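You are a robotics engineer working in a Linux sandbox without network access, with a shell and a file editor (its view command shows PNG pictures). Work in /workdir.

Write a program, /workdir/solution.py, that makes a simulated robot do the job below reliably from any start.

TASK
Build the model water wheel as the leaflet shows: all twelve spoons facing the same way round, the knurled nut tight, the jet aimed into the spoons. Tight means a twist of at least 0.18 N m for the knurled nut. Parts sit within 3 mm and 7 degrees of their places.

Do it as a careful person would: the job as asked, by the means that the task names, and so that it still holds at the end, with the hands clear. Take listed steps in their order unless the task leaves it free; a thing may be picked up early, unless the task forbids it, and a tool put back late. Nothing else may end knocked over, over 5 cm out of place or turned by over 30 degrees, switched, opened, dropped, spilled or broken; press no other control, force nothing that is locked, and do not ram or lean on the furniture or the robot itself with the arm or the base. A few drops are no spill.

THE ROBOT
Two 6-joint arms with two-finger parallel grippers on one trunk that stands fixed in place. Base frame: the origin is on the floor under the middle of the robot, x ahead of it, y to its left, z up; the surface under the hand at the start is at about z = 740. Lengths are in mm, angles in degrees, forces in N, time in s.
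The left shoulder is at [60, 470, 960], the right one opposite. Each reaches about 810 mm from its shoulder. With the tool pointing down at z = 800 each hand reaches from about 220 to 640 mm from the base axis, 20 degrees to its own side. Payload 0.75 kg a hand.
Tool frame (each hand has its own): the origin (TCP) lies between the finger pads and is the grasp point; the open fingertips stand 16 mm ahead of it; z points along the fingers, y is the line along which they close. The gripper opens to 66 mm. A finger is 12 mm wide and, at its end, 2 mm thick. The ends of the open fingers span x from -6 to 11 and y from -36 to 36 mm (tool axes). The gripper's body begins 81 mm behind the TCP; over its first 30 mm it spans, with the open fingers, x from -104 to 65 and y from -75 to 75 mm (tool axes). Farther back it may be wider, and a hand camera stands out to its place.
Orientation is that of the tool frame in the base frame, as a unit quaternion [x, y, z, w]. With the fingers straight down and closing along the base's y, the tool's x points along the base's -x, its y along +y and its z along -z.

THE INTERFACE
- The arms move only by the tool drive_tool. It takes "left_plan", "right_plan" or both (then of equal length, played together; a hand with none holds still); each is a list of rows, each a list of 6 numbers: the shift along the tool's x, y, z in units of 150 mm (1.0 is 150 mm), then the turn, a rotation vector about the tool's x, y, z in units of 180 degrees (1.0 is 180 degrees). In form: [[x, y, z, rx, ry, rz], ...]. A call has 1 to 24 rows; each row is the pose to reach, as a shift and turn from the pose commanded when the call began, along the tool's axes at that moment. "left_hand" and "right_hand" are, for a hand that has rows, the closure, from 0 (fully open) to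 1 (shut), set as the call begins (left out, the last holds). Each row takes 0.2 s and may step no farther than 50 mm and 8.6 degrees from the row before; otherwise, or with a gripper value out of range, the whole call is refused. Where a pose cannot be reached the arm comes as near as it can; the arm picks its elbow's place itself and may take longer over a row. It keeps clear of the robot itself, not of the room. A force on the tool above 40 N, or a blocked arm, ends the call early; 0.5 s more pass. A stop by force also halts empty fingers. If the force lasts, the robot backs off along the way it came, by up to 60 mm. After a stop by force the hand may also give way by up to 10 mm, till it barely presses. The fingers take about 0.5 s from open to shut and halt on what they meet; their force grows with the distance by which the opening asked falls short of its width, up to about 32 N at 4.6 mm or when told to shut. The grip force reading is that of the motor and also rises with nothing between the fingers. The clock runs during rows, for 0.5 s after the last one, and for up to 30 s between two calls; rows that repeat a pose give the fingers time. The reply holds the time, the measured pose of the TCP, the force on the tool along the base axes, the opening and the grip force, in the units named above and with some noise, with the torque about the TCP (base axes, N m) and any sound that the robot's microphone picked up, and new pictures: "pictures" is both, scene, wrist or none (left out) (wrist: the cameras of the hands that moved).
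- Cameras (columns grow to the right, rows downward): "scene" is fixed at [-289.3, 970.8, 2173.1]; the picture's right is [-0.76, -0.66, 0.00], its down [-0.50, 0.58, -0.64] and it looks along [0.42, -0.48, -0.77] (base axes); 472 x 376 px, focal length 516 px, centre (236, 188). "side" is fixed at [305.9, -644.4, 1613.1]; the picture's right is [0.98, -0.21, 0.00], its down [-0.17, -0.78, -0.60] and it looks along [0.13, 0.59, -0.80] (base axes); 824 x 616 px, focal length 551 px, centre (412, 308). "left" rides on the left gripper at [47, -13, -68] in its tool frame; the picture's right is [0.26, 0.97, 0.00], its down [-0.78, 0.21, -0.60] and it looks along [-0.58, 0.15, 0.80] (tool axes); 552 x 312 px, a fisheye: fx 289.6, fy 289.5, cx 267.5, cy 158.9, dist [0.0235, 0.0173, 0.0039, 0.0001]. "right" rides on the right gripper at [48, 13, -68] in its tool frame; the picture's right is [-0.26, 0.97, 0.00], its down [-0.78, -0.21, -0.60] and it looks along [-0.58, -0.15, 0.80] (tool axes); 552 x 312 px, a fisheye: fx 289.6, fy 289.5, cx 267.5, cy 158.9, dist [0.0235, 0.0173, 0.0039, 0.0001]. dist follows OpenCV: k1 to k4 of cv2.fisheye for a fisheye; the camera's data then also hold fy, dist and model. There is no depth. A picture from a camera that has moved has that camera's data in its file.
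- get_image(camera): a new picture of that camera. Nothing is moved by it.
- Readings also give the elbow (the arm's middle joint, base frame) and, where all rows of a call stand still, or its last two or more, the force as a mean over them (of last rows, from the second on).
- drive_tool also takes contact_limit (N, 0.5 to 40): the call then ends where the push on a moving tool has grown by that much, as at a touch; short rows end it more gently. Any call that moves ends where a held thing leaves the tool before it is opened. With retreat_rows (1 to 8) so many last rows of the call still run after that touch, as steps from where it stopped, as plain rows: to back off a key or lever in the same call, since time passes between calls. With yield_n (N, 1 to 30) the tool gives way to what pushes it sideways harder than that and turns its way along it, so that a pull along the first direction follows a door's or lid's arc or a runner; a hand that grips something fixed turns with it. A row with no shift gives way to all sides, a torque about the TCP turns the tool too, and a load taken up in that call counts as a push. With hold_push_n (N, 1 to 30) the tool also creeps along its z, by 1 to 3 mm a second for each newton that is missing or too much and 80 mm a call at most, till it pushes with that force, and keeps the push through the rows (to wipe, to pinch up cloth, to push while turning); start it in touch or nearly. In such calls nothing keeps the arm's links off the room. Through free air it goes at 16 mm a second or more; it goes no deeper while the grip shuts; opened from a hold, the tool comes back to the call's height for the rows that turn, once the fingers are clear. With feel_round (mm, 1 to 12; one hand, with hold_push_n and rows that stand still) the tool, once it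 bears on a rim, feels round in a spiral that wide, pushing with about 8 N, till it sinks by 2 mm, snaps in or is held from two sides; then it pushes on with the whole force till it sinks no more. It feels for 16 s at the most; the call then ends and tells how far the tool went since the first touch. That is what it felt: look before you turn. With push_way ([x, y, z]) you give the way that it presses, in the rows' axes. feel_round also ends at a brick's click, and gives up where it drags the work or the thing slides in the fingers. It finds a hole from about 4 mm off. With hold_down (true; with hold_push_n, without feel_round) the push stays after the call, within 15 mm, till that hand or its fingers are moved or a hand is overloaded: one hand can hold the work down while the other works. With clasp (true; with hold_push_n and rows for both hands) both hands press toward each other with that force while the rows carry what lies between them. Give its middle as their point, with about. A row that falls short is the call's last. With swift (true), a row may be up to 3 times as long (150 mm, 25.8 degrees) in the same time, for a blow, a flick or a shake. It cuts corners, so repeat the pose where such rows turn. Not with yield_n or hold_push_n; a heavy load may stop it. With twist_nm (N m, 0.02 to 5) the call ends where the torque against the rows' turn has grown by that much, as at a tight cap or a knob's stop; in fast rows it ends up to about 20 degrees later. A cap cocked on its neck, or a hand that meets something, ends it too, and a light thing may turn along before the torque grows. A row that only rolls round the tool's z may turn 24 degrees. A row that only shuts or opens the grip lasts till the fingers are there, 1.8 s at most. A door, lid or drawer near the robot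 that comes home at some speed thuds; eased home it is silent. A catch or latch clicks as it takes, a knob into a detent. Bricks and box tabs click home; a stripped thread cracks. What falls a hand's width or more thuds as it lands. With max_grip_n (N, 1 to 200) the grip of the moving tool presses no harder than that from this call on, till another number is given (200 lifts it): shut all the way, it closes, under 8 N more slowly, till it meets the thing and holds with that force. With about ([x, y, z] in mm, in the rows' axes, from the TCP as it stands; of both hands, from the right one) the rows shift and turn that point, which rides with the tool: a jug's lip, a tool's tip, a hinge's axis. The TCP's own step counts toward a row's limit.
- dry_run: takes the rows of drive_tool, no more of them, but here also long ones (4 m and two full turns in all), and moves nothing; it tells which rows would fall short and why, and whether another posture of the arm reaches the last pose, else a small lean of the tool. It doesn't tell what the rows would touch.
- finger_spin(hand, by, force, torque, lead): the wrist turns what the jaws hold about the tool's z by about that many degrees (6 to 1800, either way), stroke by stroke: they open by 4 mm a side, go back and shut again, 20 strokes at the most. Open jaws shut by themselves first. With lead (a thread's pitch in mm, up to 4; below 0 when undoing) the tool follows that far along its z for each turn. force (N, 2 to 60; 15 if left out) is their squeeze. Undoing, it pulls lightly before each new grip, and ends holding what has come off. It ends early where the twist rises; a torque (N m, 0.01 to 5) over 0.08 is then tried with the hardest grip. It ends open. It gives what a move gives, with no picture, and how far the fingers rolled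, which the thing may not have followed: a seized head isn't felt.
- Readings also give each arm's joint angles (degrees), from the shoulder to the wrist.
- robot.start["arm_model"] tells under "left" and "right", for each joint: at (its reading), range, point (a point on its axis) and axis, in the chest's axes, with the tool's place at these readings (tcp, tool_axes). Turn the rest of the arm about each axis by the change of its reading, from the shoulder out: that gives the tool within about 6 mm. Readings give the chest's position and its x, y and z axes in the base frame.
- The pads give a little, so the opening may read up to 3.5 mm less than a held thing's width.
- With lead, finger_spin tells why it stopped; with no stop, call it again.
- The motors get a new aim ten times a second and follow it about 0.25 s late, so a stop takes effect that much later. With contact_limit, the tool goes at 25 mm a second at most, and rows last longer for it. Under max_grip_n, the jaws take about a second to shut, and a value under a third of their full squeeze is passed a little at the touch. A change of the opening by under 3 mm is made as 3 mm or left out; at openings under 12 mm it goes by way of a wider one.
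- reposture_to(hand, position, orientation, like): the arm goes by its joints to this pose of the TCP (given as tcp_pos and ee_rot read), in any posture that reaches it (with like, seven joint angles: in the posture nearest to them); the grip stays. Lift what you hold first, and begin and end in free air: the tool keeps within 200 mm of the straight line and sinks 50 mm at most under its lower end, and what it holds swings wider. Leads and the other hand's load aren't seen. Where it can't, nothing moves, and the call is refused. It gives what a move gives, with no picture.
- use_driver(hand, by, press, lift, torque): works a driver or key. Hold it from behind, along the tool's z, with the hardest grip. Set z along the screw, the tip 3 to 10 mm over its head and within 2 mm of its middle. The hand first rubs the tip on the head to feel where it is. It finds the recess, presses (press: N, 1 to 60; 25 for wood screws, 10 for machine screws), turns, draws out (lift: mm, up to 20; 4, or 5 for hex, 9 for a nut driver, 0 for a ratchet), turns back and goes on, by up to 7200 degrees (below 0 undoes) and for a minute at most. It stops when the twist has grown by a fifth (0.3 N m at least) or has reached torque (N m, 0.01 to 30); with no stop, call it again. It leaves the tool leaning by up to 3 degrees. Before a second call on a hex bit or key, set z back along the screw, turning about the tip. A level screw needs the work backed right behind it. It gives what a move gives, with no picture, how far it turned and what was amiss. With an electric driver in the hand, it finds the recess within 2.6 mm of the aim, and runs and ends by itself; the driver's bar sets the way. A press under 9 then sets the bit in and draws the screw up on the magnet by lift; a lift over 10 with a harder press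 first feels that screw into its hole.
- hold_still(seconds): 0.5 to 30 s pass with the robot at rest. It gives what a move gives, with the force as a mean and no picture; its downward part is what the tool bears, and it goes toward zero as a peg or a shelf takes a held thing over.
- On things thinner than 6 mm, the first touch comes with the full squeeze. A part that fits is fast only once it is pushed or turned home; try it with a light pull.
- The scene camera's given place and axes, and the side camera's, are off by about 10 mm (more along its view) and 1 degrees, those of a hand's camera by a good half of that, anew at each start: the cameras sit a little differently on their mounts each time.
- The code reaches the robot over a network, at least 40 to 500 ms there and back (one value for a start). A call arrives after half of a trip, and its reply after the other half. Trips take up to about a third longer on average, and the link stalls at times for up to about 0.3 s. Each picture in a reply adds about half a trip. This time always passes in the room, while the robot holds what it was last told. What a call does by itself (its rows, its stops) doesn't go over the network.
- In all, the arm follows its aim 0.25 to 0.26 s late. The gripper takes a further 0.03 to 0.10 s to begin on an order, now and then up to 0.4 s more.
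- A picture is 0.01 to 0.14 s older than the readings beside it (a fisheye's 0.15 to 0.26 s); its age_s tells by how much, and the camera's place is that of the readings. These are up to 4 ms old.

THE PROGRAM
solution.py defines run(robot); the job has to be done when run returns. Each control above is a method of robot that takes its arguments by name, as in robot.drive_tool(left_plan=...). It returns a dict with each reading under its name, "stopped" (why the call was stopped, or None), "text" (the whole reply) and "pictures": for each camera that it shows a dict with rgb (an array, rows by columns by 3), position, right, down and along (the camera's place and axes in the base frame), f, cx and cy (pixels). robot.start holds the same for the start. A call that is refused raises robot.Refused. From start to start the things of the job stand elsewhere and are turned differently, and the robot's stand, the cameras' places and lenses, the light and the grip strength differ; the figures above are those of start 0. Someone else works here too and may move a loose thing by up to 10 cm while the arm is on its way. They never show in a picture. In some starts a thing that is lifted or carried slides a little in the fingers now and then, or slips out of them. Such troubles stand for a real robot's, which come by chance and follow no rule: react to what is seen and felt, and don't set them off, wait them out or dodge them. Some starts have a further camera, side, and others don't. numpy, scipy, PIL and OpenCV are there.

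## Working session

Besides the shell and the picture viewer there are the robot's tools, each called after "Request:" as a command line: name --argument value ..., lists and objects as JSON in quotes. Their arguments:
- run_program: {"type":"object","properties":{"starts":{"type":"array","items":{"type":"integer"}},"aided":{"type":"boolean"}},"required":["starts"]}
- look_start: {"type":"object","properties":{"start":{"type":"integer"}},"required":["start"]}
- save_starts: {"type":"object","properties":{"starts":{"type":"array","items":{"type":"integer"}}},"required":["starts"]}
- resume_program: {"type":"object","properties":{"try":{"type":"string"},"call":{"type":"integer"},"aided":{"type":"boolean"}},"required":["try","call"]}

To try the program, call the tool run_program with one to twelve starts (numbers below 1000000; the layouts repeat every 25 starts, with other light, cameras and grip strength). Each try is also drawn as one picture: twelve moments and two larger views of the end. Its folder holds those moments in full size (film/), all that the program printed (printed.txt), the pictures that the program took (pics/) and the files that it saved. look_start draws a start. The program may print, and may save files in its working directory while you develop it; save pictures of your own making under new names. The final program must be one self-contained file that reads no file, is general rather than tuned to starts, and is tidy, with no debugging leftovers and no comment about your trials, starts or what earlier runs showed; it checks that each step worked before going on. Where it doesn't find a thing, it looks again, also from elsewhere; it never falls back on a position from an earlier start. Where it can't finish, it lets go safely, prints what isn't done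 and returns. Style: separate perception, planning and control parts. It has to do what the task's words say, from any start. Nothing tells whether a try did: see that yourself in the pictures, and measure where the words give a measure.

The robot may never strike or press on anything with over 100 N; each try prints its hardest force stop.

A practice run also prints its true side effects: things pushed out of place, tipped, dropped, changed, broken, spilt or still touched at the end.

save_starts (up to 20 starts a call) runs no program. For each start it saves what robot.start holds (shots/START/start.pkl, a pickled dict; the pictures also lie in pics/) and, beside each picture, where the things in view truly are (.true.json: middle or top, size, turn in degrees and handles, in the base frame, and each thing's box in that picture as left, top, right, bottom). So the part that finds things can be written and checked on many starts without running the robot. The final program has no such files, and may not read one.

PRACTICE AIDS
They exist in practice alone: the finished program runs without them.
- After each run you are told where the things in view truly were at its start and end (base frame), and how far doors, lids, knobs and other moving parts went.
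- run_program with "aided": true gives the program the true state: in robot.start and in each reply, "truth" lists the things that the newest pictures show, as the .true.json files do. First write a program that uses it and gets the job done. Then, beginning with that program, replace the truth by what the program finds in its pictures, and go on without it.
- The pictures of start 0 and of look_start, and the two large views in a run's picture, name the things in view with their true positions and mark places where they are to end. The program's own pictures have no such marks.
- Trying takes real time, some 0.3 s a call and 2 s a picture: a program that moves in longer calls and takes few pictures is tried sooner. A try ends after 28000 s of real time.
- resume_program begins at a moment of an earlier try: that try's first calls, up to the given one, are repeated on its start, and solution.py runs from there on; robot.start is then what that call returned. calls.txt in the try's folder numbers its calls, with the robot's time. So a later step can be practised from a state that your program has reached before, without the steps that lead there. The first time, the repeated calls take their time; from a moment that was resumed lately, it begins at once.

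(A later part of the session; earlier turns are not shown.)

Request:
run_program --starts '[75,77,78,80,85,87,89,95,97,926,57,66]'

```text
start 75: the program ran to its end; ended at 3524 s after 1227 calls; force stops 0; side effects: none; picture: runs/032_start75/film.png
truly, at the start (base frame, mm): wheel stand middle [515.0, 10.0, 793.0], turned -90.0 degrees; brass spoon middle [385.0, 480.0, 746.0], turned 57.0 degrees; brass spoon middle [360.0, 387.0, 753.0], turned -176.0 degrees; brass spoon middle [640.0, 447.0, 753.0], turned -52.0 degrees; brass spoon middle [473.0, 161.0, 745.0], turned -5.0 degrees; brass spoon middle [314.0, 449.0, 746.0], turned 99.0 degrees; brass spoon middle [471.0, 332.0, 756.0], turned -85.0 degrees; brass spoon middle [581.0, 443.0, 753.0], turned -76.0 degrees; brass spoon middle [552.0, 370.0, 764.0], turned 0.0 degrees; brass spoon middle [552.0, 330.0, 764.0], turned 0.0 degrees; brass spoon middle [499.0, 422.0, 755.0], turned -91.0 degrees; brass spoon middle [551.0, 250.0, 764.0], turned 0.0 degrees; brass spoon middle [324.0, 285.0, 746.0], turned 127.0 degrees; thrust washer middle [407.0, -337.0, 754.0], turned -170.0 degrees; wooden hub middle [565.0, -225.0, 784.0], turned -90.0 degrees; cover plate middle [412.0, -207.0, 758.0], turned -90.0 degrees
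truly, at the end (base frame, mm): wheel stand middle [449.0, 23.0, 793.0], turned -96.0 degrees; brass spoon middle [507.0, 67.0, 796.0], turned 37.0 degrees; brass spoon middle [392.0, -22.0, 796.0], turned -142.0 degrees; brass spoon middle [521.0, 32.0, 796.0], turned 8.0 degrees; brass spoon middle [377.0, 12.0, 796.0], turned -172.0 degrees; brass spoon middle [440.0, 95.0, 796.0], turned 98.0 degrees; brass spoon middle [404.0, 80.0, 796.0], turned 127.0 degrees; brass spoon middle [517.0, -5.0, 796.0], turned -22.0 degrees; brass spoon middle [421.0, -45.0, 796.0], turned -112.0 degrees; brass spoon middle [494.0, -35.0, 796.0], turned -52.0 degrees; brass spoon middle [477.0, 90.0, 796.0], turned 68.0 degrees; brass spoon middle [460.0, -50.0, 796.0], turned -80.0 degrees; brass spoon middle [382.0, 50.0, 796.0], turned 157.0 degrees; thrust washer middle [449.0, 23.0, 778.0], turned -66.0 degrees; wooden hub middle [449.0, 23.0, 816.0], turned 68.0 degrees; cover plate middle [449.0, 23.0, 812.0], turned -128.0 degrees
fit spoon 5: the spoon does not go into its place
fit spoon 5: the spoon does not go into its place
fit spoon 5: the right arm was stopped: stopped in row 14 (right hand): the arm was blocked; the commanded pose is now the measured one
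fit spoon 5: the right arm was stopped: stopped in row 5 (right hand): the held thing left the tool; the commanded pose is now the measured one
fit spoon 5: the hub is not where it was
fit spoon 5: the place for the spoon is taken
fit spoon 7: the left arm was stopped: stopped in row 6 (left hand): the held thing left the tool; the commanded pose is now the measured one
fit spoon 7: the left arm was stopped: stopped in row 7 (left hand): the held thing left the tool; the commanded pose is now the measured one
fit spoon 11: the left hand did not get hold
fit spoon 11: something is in the way of the left hand
fit spoon 11: something is in the way of the left hand
fit spoon 11: something is in the way of the left hand
fit spoon 11: something is in the way of the left hand
fit spoon 12: the left arm was stopped: stopped in row 10 (left hand): the held thing left the tool; the commanded pose is now the measured one
check the spoons: the spoon is not in its place

start 77: the program ran to its end; ended at 2540 s after 869 calls; force stops 0; side effects: none; picture: runs/032_start77/film.png
truly, at the start (base frame, mm): wheel stand middle [465.0, -40.0, 793.0], turned -90.0 degrees; brass spoon middle [354.0, 385.0, 754.0], turned 112.0 degrees; brass spoon middle [372.0, 320.0, 764.0], turned 0.0 degrees; brass spoon middle [372.0, 280.0, 764.0], turned 0.0 degrees; brass spoon middle [372.0, 240.0, 764.0], turned 0.0 degrees; brass spoon middle [372.0, 200.0, 764.0], turned 0.0 degrees; brass spoon middle [404.0, 138.0, 754.0], turned 52.0 degrees; brass spoon middle [502.0, 360.0, 764.0], turned 0.0 degrees; brass spoon middle [502.0, 320.0, 764.0], turned 0.0 degrees; brass spoon middle [277.0, 326.0, 746.0], turned 93.0 degrees; brass spoon middle [281.0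, 164.0, 746.0], turned 111.0 degrees; brass spoon middle [506.0, 398.0, 750.0], turned -179.0 degrees; brass spoon middle [502.0, 160.0, 764.0], turned 0.0 degrees; thrust washer middle [310.0, -358.0, 754.0], turned 16.0 degrees; wooden hub middle [509.0, -279.0, 784.0], turned -88.0 degrees; cover plate middle [355.0, -267.0, 758.0], turned -88.0 degrees
truly, at the end (base frame, mm): wheel stand middle [465.0, -40.0, 793.0], turned -90.0 degrees; brass spoon middle [392.0, -38.0, 796.0], turned 178.0 degrees; brass spoon middle [427.0, -101.0, 796.0], turned -122.0 degrees; brass spoon middle [401.0, -74.0, 796.0], turned -152.0 degrees; brass spoon middle [403.0, -1.0, 796.0], turned 147.0 degrees; brass spoon middle [430.0, 25.0, 796.0], turned 118.0 degrees; brass spoon middle [503.0, 23.0, 796.0], turned 58.0 degrees; brass spoon middle [529.0, -5.0, 796.0], turned 28.0 degrees; brass spoon middle [465.0, 34.0, 796.0], turned 91.0 degrees; brass spoon middle [527.0, -77.0, 796.0], turned -31.0 degrees; brass spoon middle [538.0, -42.0, 796.0], turned -2.0 degrees; brass spoon middle [500.0, -103.0, 796.0], turned -61.0 degrees; brass spoon middle [463.0, -112.0, 796.0], turned -92.0 degrees; thrust washer middle [466.0, -39.0, 778.0], turned -80.0 degrees; wooden hub middle [465.0, -39.0, 816.0], turned -92.0 degrees; cover plate middle [465.0, -39.0, 812.0], turned 30.0 degrees
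fit spoon 10: the right arm cannot reach that
fit spoon 10: the right arm cannot reach that
fit spoon 10: the right arm cannot reach that
fit spoon 10: the right arm cannot reach that

start 78: the program ran to its end; ended at 2560 s after 860 calls; force stops 0; side effects: none; picture: runs/032_start78/film.png
truly, at the start (base frame, mm): wheel stand middle [491.0, -34.0, 793.0], turned -91.0 degrees; brass spoon middle [312.0, 431.0, 746.0], turned -61.0 degrees; brass spoon middle [372.0, 320.0, 764.0], turned 0.0 degrees; brass spoon middle [269.0, 256.0, 746.0], turned 103.0 degrees; brass spoon middle [372.0, 240.0, 764.0], turned 0.0 degrees; brass spoon middle [372.0, 200.0, 764.0], turned 0.0 degrees; brass spoon middle [372.0, 143.0, 756.0], turned 39.0 degrees; brass spoon middle [502.0, 360.0, 764.0], turned 0.0 degrees; brass spoon middle [502.0, 320.0, 764.0], turned 0.0 degrees; brass spoon middle [502.0, 280.0, 764.0], turned 0.0 degrees; brass spoon middle [481.0, 420.0, 746.0], turned 11.0 degrees; brass spoon middle [464.0, 189.0, 759.0], turned -18.0 degrees; brass spoon middle [384.0, 402.0, 746.0], turned 172.0 degrees; thrust washer middle [292.0, -374.0, 754.0], turned -169.0 degrees; wooden hub middle [509.0, -286.0, 784.0], turned -94.0 degrees; cover plate middle [357.0, -259.0, 758.0], turned -94.0 degrees
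truly, at the end (base frame, mm): wheel stand middle [485.0, -38.0, 793.0], turned -91.0 degrees; brass spoon middle [432.0, 13.0, 796.0], turned 136.0 degrees; brass spoon middle [464.0, 32.0, 796.0], turned 106.0 degrees; brass spoon middle [435.0, -91.0, 796.0], turned -134.0 degrees; brass spoon middle [535.0, 15.0, 796.0], turned 46.0 degrees; brass spoon middle [554.0, -17.0, 796.0], turned 16.0 degrees; brass spoon middle [468.0, -108.0, 796.0], turned -104.0 degrees; brass spoon middle [538.0, -87.0, 796.0], turned -44.0 degrees; brass spoon middle [555.0, -55.0, 796.0], turned -14.0 degrees; brass spoon middle [500.0, 34.0, 796.0], turned 79.0 degrees; brass spoon middle [414.0, -20.0, 796.0], turned 165.0 degrees; brass spoon middle [415.0, -58.0, 796.0], turned -164.0 degrees; brass spoon middle [506.0, -107.0, 796.0], turned -73.0 degrees; thrust washer middle [485.0, -37.0, 778.0], turned 59.0 degrees; wooden hub middle [485.0, -37.0, 816.0], turned 166.0 degrees; cover plate middle [484.0, -38.0, 812.0], turned 27.0 degrees
fit the nut: the nut does not go into its place
fit the pulley: the pulley is not where it was

start 80: the program ran to its end; ended at 2667 s after 964 calls; force stops 0; side effects: none; picture: runs/032_start80/film.png
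truly, at the start (base frame, mm): wheel stand middle [465.0, -40.0, 793.0], turned -90.0 degrees; brass spoon middle [292.0, 379.0, 753.0], turned -98.0 degrees; brass spoon middle [353.0, 305.0, 764.0], turned 9.0 degrees; brass spoon middle [359.0, 266.0, 764.0], turned 9.0 degrees; brass spoon middle [282.0, 261.0, 750.0], turned -73.0 degrees; brass spoon middle [371.0, 187.0, 764.0], turned 9.0 degrees; brass spoon middle [385.0, 115.0, 752.0], turned -150.0 degrees; brass spoon middle [363.0, 389.0, 753.0], turned -49.0 degrees; brass spoon middle [424.0, 175.0, 756.0], turned 91.0 degrees; brass spoon middle [518.0, 203.0, 756.0], turned -67.0 degrees; brass spoon middle [545.0, 405.0, 753.0], turned -59.0 degrees; brass spoon middle [431.0, 398.0, 751.0], turned 39.0 degrees; brass spoon middle [285.0, 111.0, 746.0], turned 112.0 degrees; thrust washer middle [402.0, -491.0, 744.0], turned -174.0 degrees; wooden hub middle [520.0, -295.0, 784.0], turned -90.0 degrees; cover plate middle [367.0, -278.0, 758.0], turned -90.0 degrees
truly, at the end (base frame, mm): wheel stand middle [465.0, -40.0, 793.0], turned -90.0 degrees; brass spoon middle [533.0, -65.0, 796.0], turned -21.0 degrees; brass spoon middle [440.0, -108.0, 796.0], turned -111.0 degrees; brass spoon middle [409.0, -86.0, 796.0], turned -141.0 degrees; brass spoon middle [393.0, -51.0, 796.0], turned -171.0 degrees; brass spoon middle [511.0, -96.0, 796.0], turned -51.0 degrees; brass spoon middle [396.0, -14.0, 796.0], turned 159.0 degrees; brass spoon middle [477.0, -111.0, 796.0], turned -81.0 degrees; brass spoon middle [418.0, 16.0, 796.0], turned 129.0 degrees; brass spoon middle [452.0, 32.0, 796.0], turned 101.0 degrees; brass spoon middle [521.0, 6.0, 796.0], turned 39.0 degrees; brass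 spoon middle [537.0, -28.0, 796.0], turned 9.0 degrees; brass spoon middle [490.0, 29.0, 796.0], turned 69.0 degrees; wooden hub middle [465.0, -40.0, 816.0], turned 39.0 degrees; cover plate middle [465.0, -39.0, 812.0], turned 39.0 degrees; belt pulley middle [465.0, -40.0, 842.0], turned 39.0 degrees
fit spoon 9: the left hand did not get hold
fit spoon 10: the left hand did not get hold
fit spoon 10: the left hand did not get hold
fit spoon 10: the spoon lies otherwise than it seemed
fit the nozzle: the nozzle has to be taken anew

start 85: the program ran to its end; ended at 2771 s after 899 calls; force stops 0; side effects: none; picture: runs/032_start85/film.png
truly, at the start (base frame, mm): wheel stand middle [464.0, -95.0, 793.0], turned -90.0 degrees; brass spoon middle [292.0, 317.0, 746.0], turned 95.0 degrees; brass spoon middle [365.0, 238.0, 764.0], turned 153.0 degrees; brass spoon middle [459.0, 374.0, 746.0], turned 45.0 degrees; brass spoon middle [421.0, 242.0, 756.0], turned 97.0 degrees; brass spoon middle [416.0, 116.0, 756.0], turned -88.0 degrees; brass spoon middle [448.0, 119.0, 756.0], turned -88.0 degrees; brass spoon middle [294.0, 188.0, 752.0], turned -78.0 degrees; brass spoon middle [571.0, 344.0, 753.0], turned -48.0 degrees; brass spoon middle [508.0, 197.0, 760.0], turned 156.0 degrees; brass spoon middle [311.0, 69.0, 746.0], turned 167.0 degrees; brass spoon middle [398.0, 400.0, 746.0], turned -29.0 degrees; brass spoon middle [502.0, 110.0, 764.0], turned 0.0 degrees; thrust washer middle [335.0, -519.0, 754.0], turned 113.0 degrees; wooden hub middle [520.0, -345.0, 784.0], turned -90.0 degrees; cover plate middle [367.0, -328.0, 758.0], turned -90.0 degrees
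truly, at the end (base frame, mm): wheel stand middle [464.0, -94.0, 793.0], turned -90.0 degrees; brass spoon middle [415.0, -40.0, 796.0], turned 132.0 degrees; brass spoon middle [480.0, -164.0, 796.0], turned -78.0 degrees; brass spoon middle [486.0, -24.0, 796.0], turned 72.0 degrees; brass spoon middle [447.0, -22.0, 796.0], turned 105.0 degrees; brass spoon middle [535.0, -77.0, 796.0], turned 12.0 degrees; brass spoon middle [395.0, -72.0, 796.0], turned 162.0 degrees; brass spoon middle [442.0, -163.0, 796.0], turned -108.0 degrees; brass spoon middle [534.0, -115.0, 796.0], turned -18.0 degrees; brass spoon middle [410.0, -142.0, 796.0], turned -138.0 degrees; brass spoon middle [393.0, -109.0, 796.0], turned -168.0 degrees; brass spoon middle [518.0, -44.0, 796.0], turned 42.0 degrees; brass spoon middle [514.0, -147.0, 796.0], turned -48.0 degrees; wooden hub middle [464.0, -93.0, 816.0], turned 132.0 degrees; cover plate middle [465.0, -93.0, 812.0], turned 41.0 degrees; belt pulley middle [464.0, -93.0, 842.0], turned -138.0 degrees
fit spoon 1: the hub is not where it was
fit spoon 9: the left arm was stopped: stopped in row 7 (left hand): the held thing left the tool; the commanded pose is now the measured one
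fit the nozzle: the right arm was stopped: stopped in row 10 (right hand): the held thing left the tool; the commanded pose is now the measured one

start 87: the program ran to its end; ended at 2589 s after 824 calls; force stops 0; side effects: none; picture: runs/032_start87/film.png
truly, at the start (base frame, mm): wheel stand middle [420.0, 5.0, 793.0], turned -82.0 degrees; brass spoon middle [322.0, 410.0, 764.0], turned 0.0 degrees; brass spoon middle [322.0, 370.0, 764.0], turned 0.0 degrees; brass spoon middle [322.0, 330.0, 764.0], turned 0.0 degrees; brass spoon middle [322.0, 290.0, 764.0], turned 0.0 degrees; brass spoon middle [305.0, 193.0, 757.0], turned -4.0 degrees; brass spoon middle [322.0, 210.0, 764.0], turned 0.0 degrees; brass spoon middle [329.0, 444.0, 751.0], turned 155.0 degrees; brass spoon middle [452.0, 370.0, 764.0], turned 0.0 degrees; brass spoon middle [413.0, 441.0, 753.0], turned -133.0 degrees; brass spoon middle [540.0, 475.0, 746.0], turned -122.0 degrees; brass spoon middle [452.0, 250.0, 764.0], turned 0.0 degrees; brass spoon middle [411.0, 302.0, 758.0], turned -163.0 degrees; thrust washer middle [290.0, -328.0, 754.0], turned -90.0 degrees; wooden hub middle [470.0, -245.0, 784.0], turned -90.0 degrees; cover plate middle [317.0, -228.0, 758.0], turned -90.0 degrees
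truly, at the end (base frame, mm): wheel stand middle [420.0, 5.0, 793.0], turned -82.0 degrees; brass spoon middle [485.0, 37.0, 796.0], turned 26.0 degrees; brass spoon middle [492.0, 0.0, 796.0], turned -4.0 degrees; brass spoon middle [460.0, 65.0, 796.0], turned 56.0 degrees; brass spoon middle [480.0, -35.0, 796.0], turned -34.0 degrees; brass spoon middle [380.0, -56.0, 796.0], turned -124.0 degrees; brass spoon middle [424.0, 77.0, 796.0], turned 86.0 degrees; brass spoon middle [347.0, 9.0, 796.0], turned 176.0 degrees; brass spoon middle [452.0, -60.0, 796.0], turned -64.0 degrees; brass spoon middle [387.0, 70.0, 796.0], turned 116.0 degrees; brass spoon middle [359.0, 45.0, 796.0], turned 146.0 degrees; brass spoon middle [417.0, -68.0, 796.0], turned -92.0 degrees; brass spoon middle [354.0, -28.0, 796.0], turned -154.0 degrees; thrust washer middle [421.0, 5.0, 778.0], turned 13.0 degrees; wooden hub middle [420.0, 5.0, 816.0], turned 117.0 degrees; cover plate middle [420.0, 5.0, 812.0], turned 175.0 degrees
fit spoon 6: the hub is not where it was
fit spoon 12: the spoon does not go into its place
fit the nozzle: the right arm was stopped: stopped in row 10 (right hand): the held thing left the tool; the commanded pose is now the measured one

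start 89: the program ran to its end; ended at 2510 s after 919 calls; force stops 0; side effects: none; picture: runs/032_start89/film.png
truly, at the start (base frame, mm): wheel stand middle [468.0, -23.0, 793.0], turned -89.0 degrees; brass spoon middle [576.0, 393.0, 752.0], turned 123.0 degrees; brass spoon middle [317.0, 393.0, 752.0], turned 162.0 degrees; brass spoon middle [292.0, 310.0, 746.0], turned 92.0 degrees; brass spoon middle [296.0, 123.0, 756.0], turned -110.0 degrees; brass spoon middle [372.0, 200.0, 764.0], turned 0.0 degrees; brass spoon middle [372.0, 160.0, 764.0], turned 0.0 degrees; brass spoon middle [436.0, 340.0, 756.0], turned -62.0 degrees; brass spoon middle [476.0, 424.0, 745.0], turned -54.0 degrees; brass spoon middle [502.0, 280.0, 764.0], turned 0.0 degrees; brass spoon middle [391.0, 311.0, 756.0], turned -87.0 degrees; brass spoon middle [418.0, 222.0, 756.0], turned 96.0 degrees; brass spoon middle [502.0, 160.0, 764.0], turned 0.0 degrees; thrust washer middle [296.0, -458.0, 752.0], turned -173.0 degrees; wooden hub middle [508.0, -278.0, 784.0], turned -88.0 degrees; cover plate middle [355.0, -266.0, 758.0], turned -88.0 degrees
truly, at the end (base frame, mm): wheel stand middle [467.0, -23.0, 793.0], turned -89.0 degrees; brass spoon middle [518.0, 29.0, 796.0], turned 44.0 degrees; brass spoon middle [448.0, 48.0, 796.0], turned 104.0 degrees; brass spoon middle [415.0, 29.0, 796.0], turned 135.0 degrees; brass spoon middle [396.0, -4.0, 796.0], turned 165.0 degrees; brass spoon middle [414.0, -74.0, 796.0], turned -136.0 degrees; brass spoon middle [485.0, -93.0, 796.0], turned -76.0 degrees; brass spoon middle [518.0, -74.0, 796.0], turned -46.0 degrees; brass spoon middle [484.0, 48.0, 796.0], turned 77.0 degrees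; brass spoon middle [396.0, -41.0, 796.0], turned -165.0 degrees; brass spoon middle [537.0, -42.0, 796.0], turned -16.0 degrees; brass spoon middle [537.0, -5.0, 796.0], turned 14.0 degrees; brass spoon middle [447.0, -93.0, 796.0], turned -106.0 degrees; thrust washer middle [467.0, -22.0, 778.0], turned 153.0 degrees; wooden hub middle [466.0, -23.0, 816.0], turned 44.0 degrees; cover plate middle [467.0, -23.0, 812.0], turned 76.0 degrees
fit the washer: the washer is not where it was
fit spoon 11: the spoon is not where it was
fit spoon 12: the left arm was stopped: stopped in row 1 (right hand): the held thing left the tool; the commanded pose is now the measured one

start 95: the program ran to its end; ended at 2316 s after 772 calls; force stops 0; side effects: none; picture: runs/032_start95/film.png
truly, at the start (base frame, mm): wheel stand middle [460.0, 0.0, 793.0], turned -93.0 degrees; brass spoon middle [346.0, 471.0, 746.0], turned -144.0 degrees; brass spoon middle [405.0, 475.0, 746.0], turned 48.0 degrees; brass spoon middle [391.0, 388.0, 756.0], turned 70.0 degrees; brass spoon middle [394.0, 301.0, 761.0], turned 173.0 degrees; brass spoon middle [372.0, 250.0, 764.0], turned 0.0 degrees; brass spoon middle [285.0, 263.0, 745.0], turned -94.0 degrees; brass spoon middle [403.0, 187.0, 753.0], turned -91.0 degrees; brass spoon middle [299.0, 358.0, 752.0], turned -121.0 degrees; brass spoon middle [502.0, 330.0, 764.0], turned 0.0 degrees; brass spoon middle [502.0, 290.0, 764.0], turned 0.0 degrees; brass spoon middle [481.0, 458.0, 751.0], turned 92.0 degrees; brass spoon middle [502.0, 210.0, 764.0], turned 0.0 degrees; thrust washer middle [381.0, -353.0, 754.0], turned 2.0 degrees; wooden hub middle [518.0, -240.0, 784.0], turned -90.0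 degrees; cover plate middle [365.0, -223.0, 758.0], turned -90.0 degrees
truly, at the end (base frame, mm): wheel stand middle [460.0, 1.0, 793.0], turned -93.0 degrees; brass spoon middle [531.0, -16.0, 796.0], turned -14.0 degrees; brass spoon middle [476.0, 72.0, 796.0], turned 78.0 degrees; brass spoon middle [510.0, 54.0, 796.0], turned 46.0 degrees; brass spoon middle [513.0, -49.0, 796.0], turned -44.0 degrees; brass spoon middle [390.0, -19.0, 796.0], turned -164.0 degrees; brass spoon middle [389.0, 18.0, 796.0], turned 166.0 degrees; brass spoon middle [530.0, 21.0, 796.0], turned 16.0 degrees; brass spoon middle [482.0, -69.0, 796.0], turned -73.0 degrees; brass spoon middle [407.0, 51.0, 796.0], turned 136.0 degrees; brass spoon middle [439.0, 71.0, 796.0], turned 106.0 degrees; brass spoon middle [410.0, -52.0, 796.0], turned -134.0 degrees; brass spoon middle [443.0, -70.0, 796.0], turned -104.0 degrees; thrust washer middle [461.0, 1.0, 778.0], turned -155.0 degrees; wooden hub middle [460.0, 1.0, 816.0], turned 16.0 degrees; cover plate middle [461.0, 1.0, 812.0], turned 16.0 degrees

start 97: the program ran to its end; ended at 2983 s after 1086 calls; force stops 0; side effects: none; picture: runs/032_start97/film.png
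truly, at the start (base frame, mm): wheel stand middle [523.0, -116.0, 793.0], turned 180.0 degrees; brass spoon middle [634.0, 352.0, 746.0], turned 6.0 degrees; brass spoon middle [422.0, 270.0, 764.0], turned 0.0 degrees; brass spoon middle [310.0, 203.0, 746.0], turned 112.0 degrees; brass spoon middle [422.0, 190.0, 764.0], turned 0.0 degrees; brass spoon middle [422.0, 150.0, 764.0], turned 0.0 degrees; brass spoon middle [511.0, 101.0, 759.0], turned -80.0 degrees; brass spoon middle [541.0, 356.0, 746.0], turned -7.0 degrees; brass spoon middle [552.0, 270.0, 764.0], turned 0.0 degrees; brass spoon middle [552.0, 230.0, 764.0], turned 0.0 degrees; brass spoon middle [555.0, 101.0, 764.0], turned -62.0 degrees; brass spoon middle [368.0, 380.0, 746.0], turned -82.0 degrees; brass spoon middle [430.0, 351.0, 751.0], turned 100.0 degrees; thrust washer middle [359.0, -422.0, 754.0], turned 146.0 degrees; wooden hub middle [570.0, -345.0, 784.0], turned -90.0 degrees; cover plate middle [417.0, -328.0, 758.0], turned -90.0 degrees
truly, at the end (base frame, mm): wheel stand middle [490.0, -124.0, 793.0], turned -175.0 degrees; brass spoon middle [539.0, -179.0, 796.0], turned -49.0 degrees; brass spoon middle [560.0, -145.0, 796.0], turned -16.0 degrees; brass spoon middle [440.0, -71.0, 796.0], turned 133.0 degrees; brass spoon middle [561.0, -108.0, 796.0], turned 14.0 degrees; brass spoon middle [543.0, -75.0, 796.0], turned 44.0 degrees; brass spoon middle [437.0, -174.0, 796.0], turned -137.0 degrees; brass spoon middle [421.0, -102.0, 796.0], turned 160.0 degrees; brass spoon middle [475.0, -53.0, 796.0], turned 100.0 degrees; brass spoon middle [511.0, -55.0, 796.0], turned 74.0 degrees; brass spoon middle [469.0, -194.0, 796.0], turned -107.0 degrees; brass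 spoon middle [419.0, -141.0, 796.0], turned -167.0 degrees; brass spoon middle [507.0, -195.0, 796.0], turned -75.0 degrees; thrust washer middle [491.0, -124.0, 778.0], turned 95.0 degrees; wooden hub middle [490.0, -124.0, 816.0], turned 162.0 degrees; cover plate middle [490.0, -124.0, 812.0], turned 12.0 degrees
fit spoon 10: the spoon is not where it was
fit spoon 12: the spoon has to be taken anew
fit spoon 12: the spoon is not where it was
tighten the nut: the right arm was stopped: stopped in row 6 (right hand): the held thing left the tool; the commanded pose is now the measured one
tighten the nut: something is in the way of the left hand
tighten the nut: the right arm did not get where it should

start 926: the program ran to its end; ended at 2722 s after 900 calls; force stops 0; side effects: none; picture: runs/032_start926/film.png
truly, at the start (base frame, mm): wheel stand middle [520.0, -23.0, 793.0], turned 90.0 degrees; brass spoon middle [524.0, 409.0, 746.0], turned 12.0 degrees; brass spoon middle [422.0, 320.0, 764.0], turned 0.0 degrees; brass spoon middle [422.0, 280.0, 764.0], turned 0.0 degrees; brass spoon middle [422.0, 240.0, 764.0], turned 0.0 degrees; brass spoon middle [397.0, 398.0, 750.0], turned -176.0 degrees; brass spoon middle [442.0, 182.0, 756.0], turned 2.0 degrees; brass spoon middle [612.0, 385.0, 758.0], turned 80.0 degrees; brass spoon middle [552.0, 320.0, 764.0], turned 0.0 degrees; brass spoon middle [460.0, 432.0, 746.0], turned -92.0 degrees; brass spoon middle [342.0, 158.0, 746.0], turned 92.0 degrees; brass spoon middle [326.0, 281.0, 746.0], turned 123.0 degrees; brass spoon middle [547.0, 222.0, 758.0], turned 1.0 degrees; thrust washer middle [476.0, -421.0, 754.0], turned 9.0 degrees; wooden hub middle [570.0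, -295.0, 784.0], turned -90.0 degrees; cover plate middle [417.0, -278.0, 758.0], turned -90.0 degrees
truly, at the end (base frame, mm): wheel stand middle [520.0, -23.0, 793.0], turned 90.0 degrees; brass spoon middle [457.0, 15.0, 796.0], turned 148.0 degrees; brass spoon middle [582.0, -59.0, 796.0], turned -31.0 degrees; brass spoon middle [520.0, -95.0, 796.0], turned -90.0 degrees; brass spoon middle [556.0, -86.0, 796.0], turned -60.0 degrees; brass spoon middle [483.0, -86.0, 796.0], turned -120.0 degrees; brass spoon middle [556.0, 41.0, 796.0], turned 60.0 degrees; brass spoon middle [484.0, 41.0, 796.0], turned 119.0 degrees; brass spoon middle [593.0, -23.0, 796.0], turned -1.0 degrees; brass spoon middle [583.0, 14.0, 796.0], turned 30.0 degrees; brass spoon middle [447.0, -22.0, 796.0], turned 179.0 degrees; brass spoon middle [519.0, 51.0, 796.0], turned 92.0 degrees; brass spoon middle [457.0, -59.0, 796.0], turned -150.0 degrees; thrust washer middle [519.0, -23.0, 778.0], turned -119.0 degrees; wooden hub middle [520.0, -22.0, 816.0], turned 89.0 degrees; cover plate middle [520.0, -23.0, 812.0], turned -16.0 degrees
fit spoon 3: the left arm was stopped: stopped in row 7 (left hand): the held thing left the tool; the commanded pose is now the measured one
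fit the nozzle: the nozzle lies otherwise than it seemed
fit the nozzle: the right arm did not get where it should
fit the nozzle: the right arm did not get where it should
fit the nozzle: the right arm did not get where it should

start 57: the program ran to its end; ended at 2394 s after 854 calls; force stops 0; side effects: none; picture: runs/032_start57/film.png
truly, at the start (base frame, mm): wheel stand middle [467.0, -48.0, 793.0], turned -87.0 degrees; brass spoon middle [371.0, 361.0, 764.0], turned 2.0 degrees; brass spoon middle [372.0, 320.0, 764.0], turned 0.0 degrees; brass spoon middle [417.0, 325.0, 756.0], turned 87.0 degrees; brass spoon middle [415.0, 260.0, 756.0], turned -34.0 degrees; brass spoon middle [372.0, 200.0, 764.0], turned 0.0 degrees; brass spoon middle [372.0, 160.0, 764.0], turned 0.0 degrees; brass spoon middle [506.0, 372.0, 764.0], turned 57.0 degrees; brass spoon middle [364.0, 402.0, 746.0], turned 173.0 degrees; brass spoon middle [309.0, 331.0, 754.0], turned -61.0 degrees; brass spoon middle [502.0, 240.0, 764.0], turned 0.0 degrees; brass spoon middle [502.0, 200.0, 764.0], turned 0.0 degrees; brass spoon middle [311.0, 225.0, 754.0], turned 165.0 degrees; thrust washer middle [303.0, -376.0, 753.0], turned -153.0 degrees; wooden hub middle [520.0, -295.0, 784.0], turned -90.0 degrees; cover plate middle [367.0, -278.0, 758.0], turned -90.0 degrees
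truly, at the end (base frame, mm): wheel stand middle [467.0, -48.0, 793.0], turned -87.0 degrees; brass spoon middle [531.0, -83.0, 796.0], turned -29.0 degrees; brass spoon middle [433.0, -112.0, 796.0], turned -119.0 degrees; brass spoon middle [464.0, 25.0, 796.0], turned 94.0 degrees; brass spoon middle [429.0, 14.0, 796.0], turned 121.0 degrees; brass spoon middle [505.0, -110.0, 796.0], turned -59.0 degrees; brass spoon middle [502.0, 16.0, 796.0], turned 61.0 degrees; brass spoon middle [469.0, -121.0, 796.0], turned -89.0 degrees; brass spoon middle [403.0, -14.0, 796.0], turned 152.0 degrees; brass spoon middle [405.0, -86.0, 796.0], turned -149.0 degrees; brass spoon middle [540.0, -46.0, 796.0], turned 1.0 degrees; brass spoon middle [529.0, -10.0, 796.0], turned 31.0 degrees; brass spoon middle [394.0, -50.0, 796.0], turned -178.0 degrees; thrust washer middle [468.0, -49.0, 778.0], turned -6.0 degrees; wooden hub middle [467.0, -48.0, 816.0], turned 91.0 degrees; cover plate middle [467.0, -48.0, 812.0], turned 31.0 degrees
fit spoon 8: the spoon is not in its place
fit spoon 9: the left arm was stopped: stopped in row 8 (left hand): the held thing left the tool; the commanded pose is now the measured one
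fit the pulley: the pulley is not where it was

start 66: the program ran to its end; ended at 2903 s after 962 calls; force stops 0; side effects: none; picture: runs/032_start66/film.png
truly, at the start (base frame, mm): wheel stand middle [473.0, -74.0, 793.0], turned -179.0 degrees; brass spoon middle [324.0, 433.0, 746.0], turned -95.0 degrees; brass spoon middle [391.0, 429.0, 746.0], turned 49.0 degrees; brass spoon middle [415.0, 250.0, 756.0], turned 88.0 degrees; brass spoon middle [340.0, 212.0, 761.0], turned -168.0 degrees; brass spoon middle [412.0, 113.0, 746.0], turned -169.0 degrees; brass spoon middle [294.0, 409.0, 746.0], turned -98.0 degrees; brass spoon middle [512.0, 394.0, 757.0], turned 111.0 degrees; brass spoon middle [545.0, 383.0, 753.0], turned 91.0 degrees; brass spoon middle [502.0, 280.0, 764.0], turned 0.0 degrees; brass spoon middle [502.0, 240.0, 764.0], turned 0.0 degrees; brass spoon middle [502.0, 200.0, 764.0], turned 0.0 degrees; brass spoon middle [316.0, 136.0, 753.0], turned -88.0 degrees; thrust washer middle [374.0, -408.0, 754.0], turned 0.0 degrees; wooden hub middle [518.0, -304.0, 784.0], turned -91.0 degrees; cover plate middle [365.0, -285.0, 758.0], turned -91.0 degrees
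truly, at the end (base frame, mm): wheel stand middle [425.0, -61.0, 793.0], turned -177.0 degrees; brass spoon middle [491.0, -91.0, 796.0], turned -25.0 degrees; brass spoon middle [432.0, -133.0, 796.0], turned -85.0 degrees; brass spoon middle [395.0, -126.0, 796.0], turned -115.0 degrees; brass spoon middle [485.0, -18.0, 796.0], turned 35.0 degrees; brass spoon middle [418.0, 12.0, 796.0], turned 97.0 degrees; brass spoon middle [498.0, -54.0, 796.0], turned 4.0 degrees; brass spoon middle [353.0, -67.0, 796.0], turned -175.0 degrees; brass spoon middle [468.0, -120.0, 796.0], turned -55.0 degrees; brass spoon middle [384.0, -1.0, 796.0], turned 125.0 degrees; brass spoon middle [359.0, -29.0, 796.0], turned 155.0 degrees; brass spoon middle [366.0, -102.0, 796.0], turned -145.0 degrees; brass spoon middle [456.0, 6.0, 796.0], turned 65.0 degrees; thrust washer middle [425.0, -60.0, 778.0], turned 99.0 degrees; wooden hub middle [425.0, -60.0, 816.0], turned 5.0 degrees; cover plate middle [426.0, -60.0, 812.0], turned 129.0 degrees
fit the nozzle: the nozzle is not where it was
```

```bash
cd /workdir; ls runs | tail -30 | tr '\n' ' '; echo; for s in 75 77 78 80 85 87 89 95 97 926 57 66; do echo "== $s"; grep -E "TROUBLE|CENSUS|FAILED|END|SOUND|^[0-9]+ !" runs/032_start$s/log.txt | cut -c1-190; done
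```

```text
026_start12 026_start34 027_start42 027_start44 028_start42 028_start44 029_start51 029_start54 029_start57 029_start58 029_start59 029_start61 029_start63 029_start66 029_start69 029_start71 029_start73 029_start74 032_start57 032_start66 032_start75 032_start77 032_start78 032_start80 032_start85 032_start87 032_start89 032_start926 032_start95 032_start97 
== 75
247 TROUBLE the spoon does not go into its place
265 TROUBLE the spoon does not go into its place
268 TROUBLE the right arm was stopped: stopped in row 14 (right hand): the arm was blocked; the commanded pose is now the measured one
272 TROUBLE the right arm was stopped: stopped in row 5 (right hand): the held thing left the tool; the commanded pose is now the measured one
289 TROUBLE the hub is not where it was
338   CENSUS ...XXX.X.... .....XXX.X.X [-0.  -0.  -0.  -0.  -0.  -0.   0.9  1.  -0.8 -0.  -0.5  1. ]
338 TROUBLE the place for the spoon is taken
343   CENSUS .....XXX.X.X .....XXX.X.X [-1.  -1.  -1.  -1.  -0.2  1.   1.   1.  -1.  -0.3 -0.   0.7]
344   CENSUS .....XXX.X.X .....XXX...X [-1.  -1.  -1.  -1.  -0.2  1.   1.   1.  -1.  -1.   0.   1. ]
403 TROUBLE the left arm was stopped: stopped in row 6 (left hand): the held thing left the tool; the commanded pose is now the measured one
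429   CENSUS .....XXX.XXX X.....XXX.XX [ 1.  -1.  -1.  -1.  -1.  -1.   1.   1.   0.4 -1.   1.   1. ]
441 TROUBLE the left arm was stopped: stopped in row 7 (left hand): the held thing left the tool; the commanded pose is now the measured one
512   CENSUS X.X...XXX.XX X.X...XXX.XX [-0.3 -0.   0.8 -1.  -0.  -0.  -0.  -0.  -0.  -0.   1.   1. ]
513   CENSUS X.X...XXX.XX ..X...XXX.XX [-1.  0.  1. -1. -0. -0. -0. -0. -0. -0.  1.  1.]
549   CENSUS .XX...XXX.XX XXX...XXX.XX [ 0.8  1.   0.7  0.  -1.  -1.  -0.  -0.  -0.  -0.  -0.  -0. ]
608   CENSUS XXXX..XXX.XX XXXX..XXX.XX [ 1.  -0.  -0.  -0.  -0.  -0.  -0.   0.6  1.   0.2  1.   1. ]
630   CENSUS XXXX..XXXXXX XXXXX..XXXXX [ 1.   1.   1.   1.   1.  -1.  -1.   1.   1.   1.   1.   0.8]
640 TROUBLE the left hand did not get hold
668 TROUBLE something is in the way of the left hand
696 TROUBLE something is in the way of the left hand
723 TROUBLE something is in the way of the left hand
751 TROUBLE something is in the way of the left hand
819   CENSUS XXXXXX.XXXXX XXXXXXX.XXXX [ 1.   1.   0.4  1.   1.   1.   1.  -1.   1.   1.   1.   1. ]
834 TROUBLE the left arm was stopped: stopped in row 10 (left hand): the held thing left the tool; the commanded pose is now the measured one
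894 TROUBLE the spoon is not in its place
1227 END cpu 256s wall 6412s mem 351MB
== 77
410 TROUBLE the right arm cannot reach that
423 TROUBLE the right arm cannot reach that
434 TROUBLE the right arm cannot reach that
447 TROUBLE the right arm cannot reach that
531 ! drag l [502.4 395.7 749. ] [ 0. 25.  0.] cost 0.19 [ 0.6 -0.2 -5.4] [ 1.7 24.7 -4.6] -> [-0.2  5.  -3.4]
544 ! drag l [501.8 400.2 745.8] [-12.5  21.7   0. ] cost 0.67 [ 2.2  0.4 -0.3] [-8.8 20.5 -1.8] -> [-9.7  1.7  0.9]
555 ! drag l [491.1 401.2 748.6] [-12.5  21.7   0. ] cost 0.84 [ 1.1  1.  -1.2] [-12.6  20.9  -4.5] -> [-2.3  0.9 -1.2]
869 END cpu 184s wall 4893s mem 341MB
== 78
506 ! drag l [387.8 401.8 746.8] [12.5 21.7  0. ] cost 0.69 [ 1.1 -0.  -1.2] [15.  19.5 -1. ] -> [16.9 19.7 -0.6]
596 TROUBLE the nut does not go into its place
779 TROUBLE the pulley is not where it was
860 END cpu 172s wall 4769s mem 339MB
== 80
377 TROUBLE the left hand did not get hold
434 TROUBLE the left hand did not get hold
444 TROUBLE the left hand did not get hold
452 TROUBLE the spoon lies otherwise than it seemed
502 ! drag l [286.8 260.5 749.6] [-12.5 -21.7   0. ] cost 0.93 [ 0.4 -0.2 -5. ] [-12.9 -22.1  -4.8] -> [-2.9 -0.2 -4.5]
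513 ! drag l [283.9 260.8 743.6] [-12.5 -21.7   0. ] cost 0.57 [ 0.9 -0.8  0.4] [ -7.8 -21.4   0.3] -> [-10.  -22.4  -0.2]
524 ! drag l [274.2 238.7 743.7] [ 12.5 -21.7   0. ] cost 0.19 [ 2.1 -1.   1.4] [ 13.8 -21.7   1.7] -> [  9.8 -21.4   0.6]
901 TROUBLE the nozzle has to be taken anew
964 END cpu 200s wall 4738s mem 342MB
== 85
117 TROUBLE the hub is not where it was
404 TROUBLE the left arm was stopped: stopped in row 7 (left hand): the held thing left the tool; the commanded pose is now the measured one
558 ! drag l [291.1 315.3 744.7] [-21.7 -12.5   0. ] cost 0.43 [ 3.3 -0.2  0.4] [-14.1 -12.9   0.7] -> [-17.9 -12.3  -1.3]
575   CENSUS XXXXXXXXX.XX XXXXXXXX.XXX [ 1.  1.  1.  1.  1.  1.  1.  1. -1.  1.  1.  1.]
869 TROUBLE the right arm was stopped: stopped in row 10 (right hand): the held thing left the tool; the commanded pose is now the measured one
899 END cpu 202s wall 5020s mem 328MB
== 87
218 TROUBLE the hub is not where it was
338   CENSUS ..XXXXXX.XX. ...XXXXXX.XX [-1.  -1.  -1.   1.   1.   1.   1.   1.   1.  -1.   0.1  1. ]
502 TROUBLE the spoon does not go into its place
768 TROUBLE the right arm was stopped: stopped in row 10 (right hand): the held thing left the tool; the commanded pose is now the measured one
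824 END cpu 187s wall 4896s mem 341MB
== 89
52 TROUBLE the washer is not where it was
443   CENSUS XXXXXXXXXX.. .XXXXXXXXXX. [-1.   1.   1.   0.2  1.   1.   1.   0.4  1.   1.   1.  -1. ]
448 TROUBLE the spoon is not where it was
463 ! drag l [286.8 312.6 746.5] [-12.5  21.7   0. ] cost 0.36 [-0.4 -0.3 -0.5] [-8.1 17.8 -0.4] -> [-9.8 13.3 -3.5]
514 ! drag l [270.2 136.5 744.4] [ 12.5 -21.7   0. ] cost 0.46 [-0.1 -0.4 -0.6] [ 12.6 -23.6  -0.6] -> [ 13. -23.   0.]
535   CENSUS .XXXXXXXXXXX XXXXXXXXXXX. [ 1.   1.   1.   1.   1.   1.   1.   0.2  1.   1.   1.  -1. ]
591 TROUBLE the left arm was stopped: stopped in row 1 (right hand): the held thing left the tool; the commanded pose is now the measured one
919 END cpu 175s wall 4648s mem 340MB
== 95
772 END cpu 167s wall 4426s mem 353MB
== 97
56 ! draw [-39.3 -14.4   0. ] [-38.  -16.8   0. ]
448   CENSUS .XXXXXXXXX.. ..XXXXXXXXX. [-1.  -0.3  1.   0.9  1.   1.   1.   1.   1.   1.   1.  -1. ]
454 TROUBLE the spoon is not where it was
544 ! drag l [632.  354.7 745.6] [-12.5  21.7   0. ] cost 2.15 [3.  0.4 2.7] [-13.4  21.2  -5.2] -> [ 1.1 -0.4  0.9]
556 ! drag l [634.  354.5 745.1] [-12.5  21.7   0. ] cost 2.31 [4.1 0.6 3.1] [-12.2  22.2  -4.9] -> [ 2.6 -0.8  0.9]
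569 ! drag l [636.5 354.2 747. ] [-12.5  21.7   0. ] cost 3.09 [2.1 0.3 0.5] [-13.   21.2  -4.9] -> [ 0.1 -1.4 -1.6]
630 TROUBLE the spoon has to be taken anew
635 TROUBLE the spoon is not where it was
872 TROUBLE the right arm was stopped: stopped in row 6 (right hand): the held thing left the tool; the commanded pose is now the measured one
906 TROUBLE something is in the way of the left hand
950 TROUBLE the right arm did not get where it should
1086 END cpu 186s wall 5768s mem 329MB
== 926
175 TROUBLE the left arm was stopped: stopped in row 7 (left hand): the held thing left the tool; the commanded pose is now the measured one
189   CENSUS ...X.X...... ...X.X...... [-0.  -0.  -1.   0.8 -0.  -0.5 -1.  -1.  -0.  -0.  -0.  -0. ]
190   CENSUS ...X.X...... .X.X........ [-0. -0. -1.  1. -0. -1. -1. -1. -0. -0. -0. -0.]
210   CENSUS .X.XX....... ..X.XX...... [-0.  -0.  -0.  -0.   0.9  1.  -0.  -1.  -1.  -1.  -0.  -0. ]
221   CENSUS ..X.XX...... ...XXXX..... [-0.  -1.  -1.   1.   1.   1.   0.  -1.  -1.  -1.  -1.  -0.1]
314   CENSUS ...XXXXX.X.. ....XXXXX.X. [-1.  -1.  -1.  -0.9  1.   1.   1.   1.   1.  -1.   1.  -1. ]
573 ! drag l [397.5 398.1 750.3] [ 0. 25.  0.] cost 0.36 [-0.   0.  -5.9] [ 0.5 23.4 -4.6] -> [-1.   3.4 -6.2]
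584 ! drag l [396.7 401.6 743.8] [12.5 21.7  0. ] cost 0.72 [ 1.4 -0.2  1. ] [16.1 16.1  1.1] -> [15.8 16.2  1.8]
864 TROUBLE the nozzle lies otherwise than it seemed
866 TROUBLE the right arm did not get where it should
868 TROUBLE the right arm did not get where it should
870 TROUBLE the right arm did not get where it should
900 END cpu 209s wall 5302s mem 357MB
== 57
325 TROUBLE the spoon is not in its place
380 TROUBLE the left arm was stopped: stopped in row 8 (left hand): the held thing left the tool; the commanded pose is now the measured one
479   CENSUS X.XXXXXXXXX. .X.XXXXXXXXX [-1.   1.  -1.   1.   1.   1.   0.8  1.   1.   1.   1.   1. ]
526 ! drag l [377.  393.6 744.2] [12.5 21.7  0. ] cost 0.64 [ 1.3 -1.   1.8] [15.4 16.7  2.2] -> [16.9 17.9 -0.6]
800 TROUBLE the pulley is not where it was
854 END cpu 166s wall 5725s mem 328MB
== 66
60 ! draw [-40.2  13.6   0.2] [-42.8  14.7   0. ]
536   CENSUS .XXXXXXXXXXX XXXXXXXXXXX. [ 1.   1.   0.4  1.   1.   0.5  0.   0.2  1.   0.2  1.  -1. ]
556   CENSUS XXXXXXXXXXX. XXXXXXXXXX.X [ 1.  -0.3  1.   1.   0.3  0.   0.4  1.   0.1  1.  -1.   1. ]
577   CENSUS XXXXXXXXXX.X XXXXXXXXX.XX [ 0.5  1.   1.   0.1  0.   1.   1.   1.   1.  -1.   1.   1. ]
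907 TROUBLE the nozzle is not where it was
962 END cpu 217s wall 5303s mem 353MB
```

```bash
cd /workdir; export OMP_NUM_THREADS=1 OPENBLAS_NUM_THREADS=1; cat dev/lg.sh; cat dev/fin.py; python3 dev/fin.py 032 75,77,78,80,85,87,89,95,97,926,57,66; for s in 75 77 78 80 85 87 89 95 97 926 57 66; do echo "== $s"; grep "nut gap" runs/032_start$s/log.txt | tail -3 | cut -c1-150; done
```

```text
#!/bin/bash
# usage: lg.sh run start from to
awk -v a=$3 -v b=$4 '$1>=a && $1<=b' /workdir/runs/$1_start$2/log.txt | sed -E 's/ [0-9.]+s$//; s/  +/ /g; s/\[ /[/' | cut -c1-${5:-170}
"""fin.py run starts: the last hand-camera picture that shows the wheel, and the end's scene picture, per start -> v/a.png"""
import sys,glob,cv2,numpy as np
run=sys.argv[1]; tiles=[]
for s in sys.argv[2].split(','):
    d=f'/workdir/runs/{run}_start{s}'
    fs=sorted([f for f in glob.glob(d+'/pics/*.png') if 'left' in f or 'right' in f],key=lambda f:int(f.split('/')[-1].split('_')[0]))
    im=cv2.imread(fs[-1]); im=np.uint8(255*(im/255.)**0.8); cv2.putText(im,s,(5,20),0,0.7,(0,255,255),2); tiles.append(im)
while len(tiles)%3: tiles.append(0*tiles[0])
cv2.imwrite('/workdir/v/a.png',np.vstack([np.hstack(tiles[i:i+3]) for i in range(0,len(tiles),3)]))
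== 75
1123   nut gap 0.22 twists -0 -17 1 -5 5 -14 11 -14 24 -21 20 -13
1133   nut gap -0.70 twists 15 -11 24 -32 26 -20 2 5 2 -1 29 -13
1137   nut gap -0.11 twists 49 -48
== 77
800   nut gap 1.55 twists -1 0 -1 7 2 -4 4 6 -1 4 0 -2
810   nut gap 0.88 twists 1 3 -1 -2 -1 1 7 -4 -3 -3 3 -2
817   nut gap 0.94 twists 3 2 36 -27 15 -6 32 -32
== 78
754   nut gap 1.01 twists 9 -8 -11 7 1 6 4 -8 7 -8 -0 -5
764   nut gap 0.82 twists 22 -13 -7 5 12 -10 3 -3 24 -21 -3 -12
770   nut gap -3.61 twists 34 -26 -13 -31 24 -44
== 80
835   nut gap 1.67 twists 4 5 -2 -2 7 -2 -2 1 6 1 8 1
845   nut gap 0.97 twists 1 -1 8 -11 -3 11 6 -10 -4 6 -0 -10
849   nut gap 1.05 twists 52 -40
== 85
812   nut gap 1.48 twists 2 -2 3 -8 2 -6 7 3 2 -7 1 3
822   nut gap 0.95 twists 14 -6 10 -8 9 -10 1 3 9 0 6 6
830   nut gap 1.12 twists 2 -2 23 -29 -4 -3 22 -29 21 -27
== 87
704   nut gap 1.30 twists 2 -5 6 9 0 3 1 -10 3 -3 4 -3
714   nut gap 0.52 twists 1 -2 4 -7 1 -7 -0 -0 -4 7 -1 0
721   nut gap 1.30 twists -4 4 2 2 2 0 39 -35
== 89
843   nut gap 1.65 twists 5 -5 -0 2 -0 -7 -0 7 -0 -1 6 3
853   nut gap 1.10 twists 12 -8 -3 4 -3 -5 3 -0 0 3 1 -3
862   nut gap -1.94 twists 16 -8 3 8 29 -33 11 4 0 -2 30 -21
== 95
702   nut gap 1.80 twists 5 -7 6 2 -1 -0 1 5 10 -2 0 -7
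712   nut gap 1.09 twists -5 -14 2 2 4 -14 -1 -9 -7 -7 -4 -3
719   nut gap 1.01 twists -4 0 35 -33 -7 8 26 -22
== 97
940   nut gap 0.94 twists -2 -9 20 -18 40 -17 36 -24 -0 -5 23 -28 16 -18 15 -21 14 -13 30 -26
990   nut gap 0.07 twists -2 32 35 -8 27 2 0 8 17 -7 21 -12 8 3 35 -18 -7 -1 20 -10 11 -3 25 -11
998   nut gap -1.24 twists 4 -0 29 -30 -2 1 22 -18 24 -24
== 926
812   nut gap 1.95 twists 2 -5 0 -0 4 -10 7 4 11 7
820   nut gap 1.51 twists -7 -1 -3 -0 2 -2 1 -3 8 -3
828   nut gap 0.56 twists 1 1 -3 -7 5 -2 29 -20 43 -34
== 57
775   nut gap 1.32 twists -1 5 -2 -2 -1 2 -0 -11 -1 -3 5 2
785   nut gap 0.85 twists -8 9 2 1 -2 -6 -6 -5 20 -16 15 -28
790   nut gap 0.93 twists 22 -17 33 -38
== 66
858   nut gap 0.77 twists 12 -3 -13 -3 26 -26 1 -3 33 -19 7 -6
868   nut gap -0.63 twists 21 -20 -6 12 11 1 8 -3 16 -17 9 -5
872   nut gap 0.71 twists 41 -23
```

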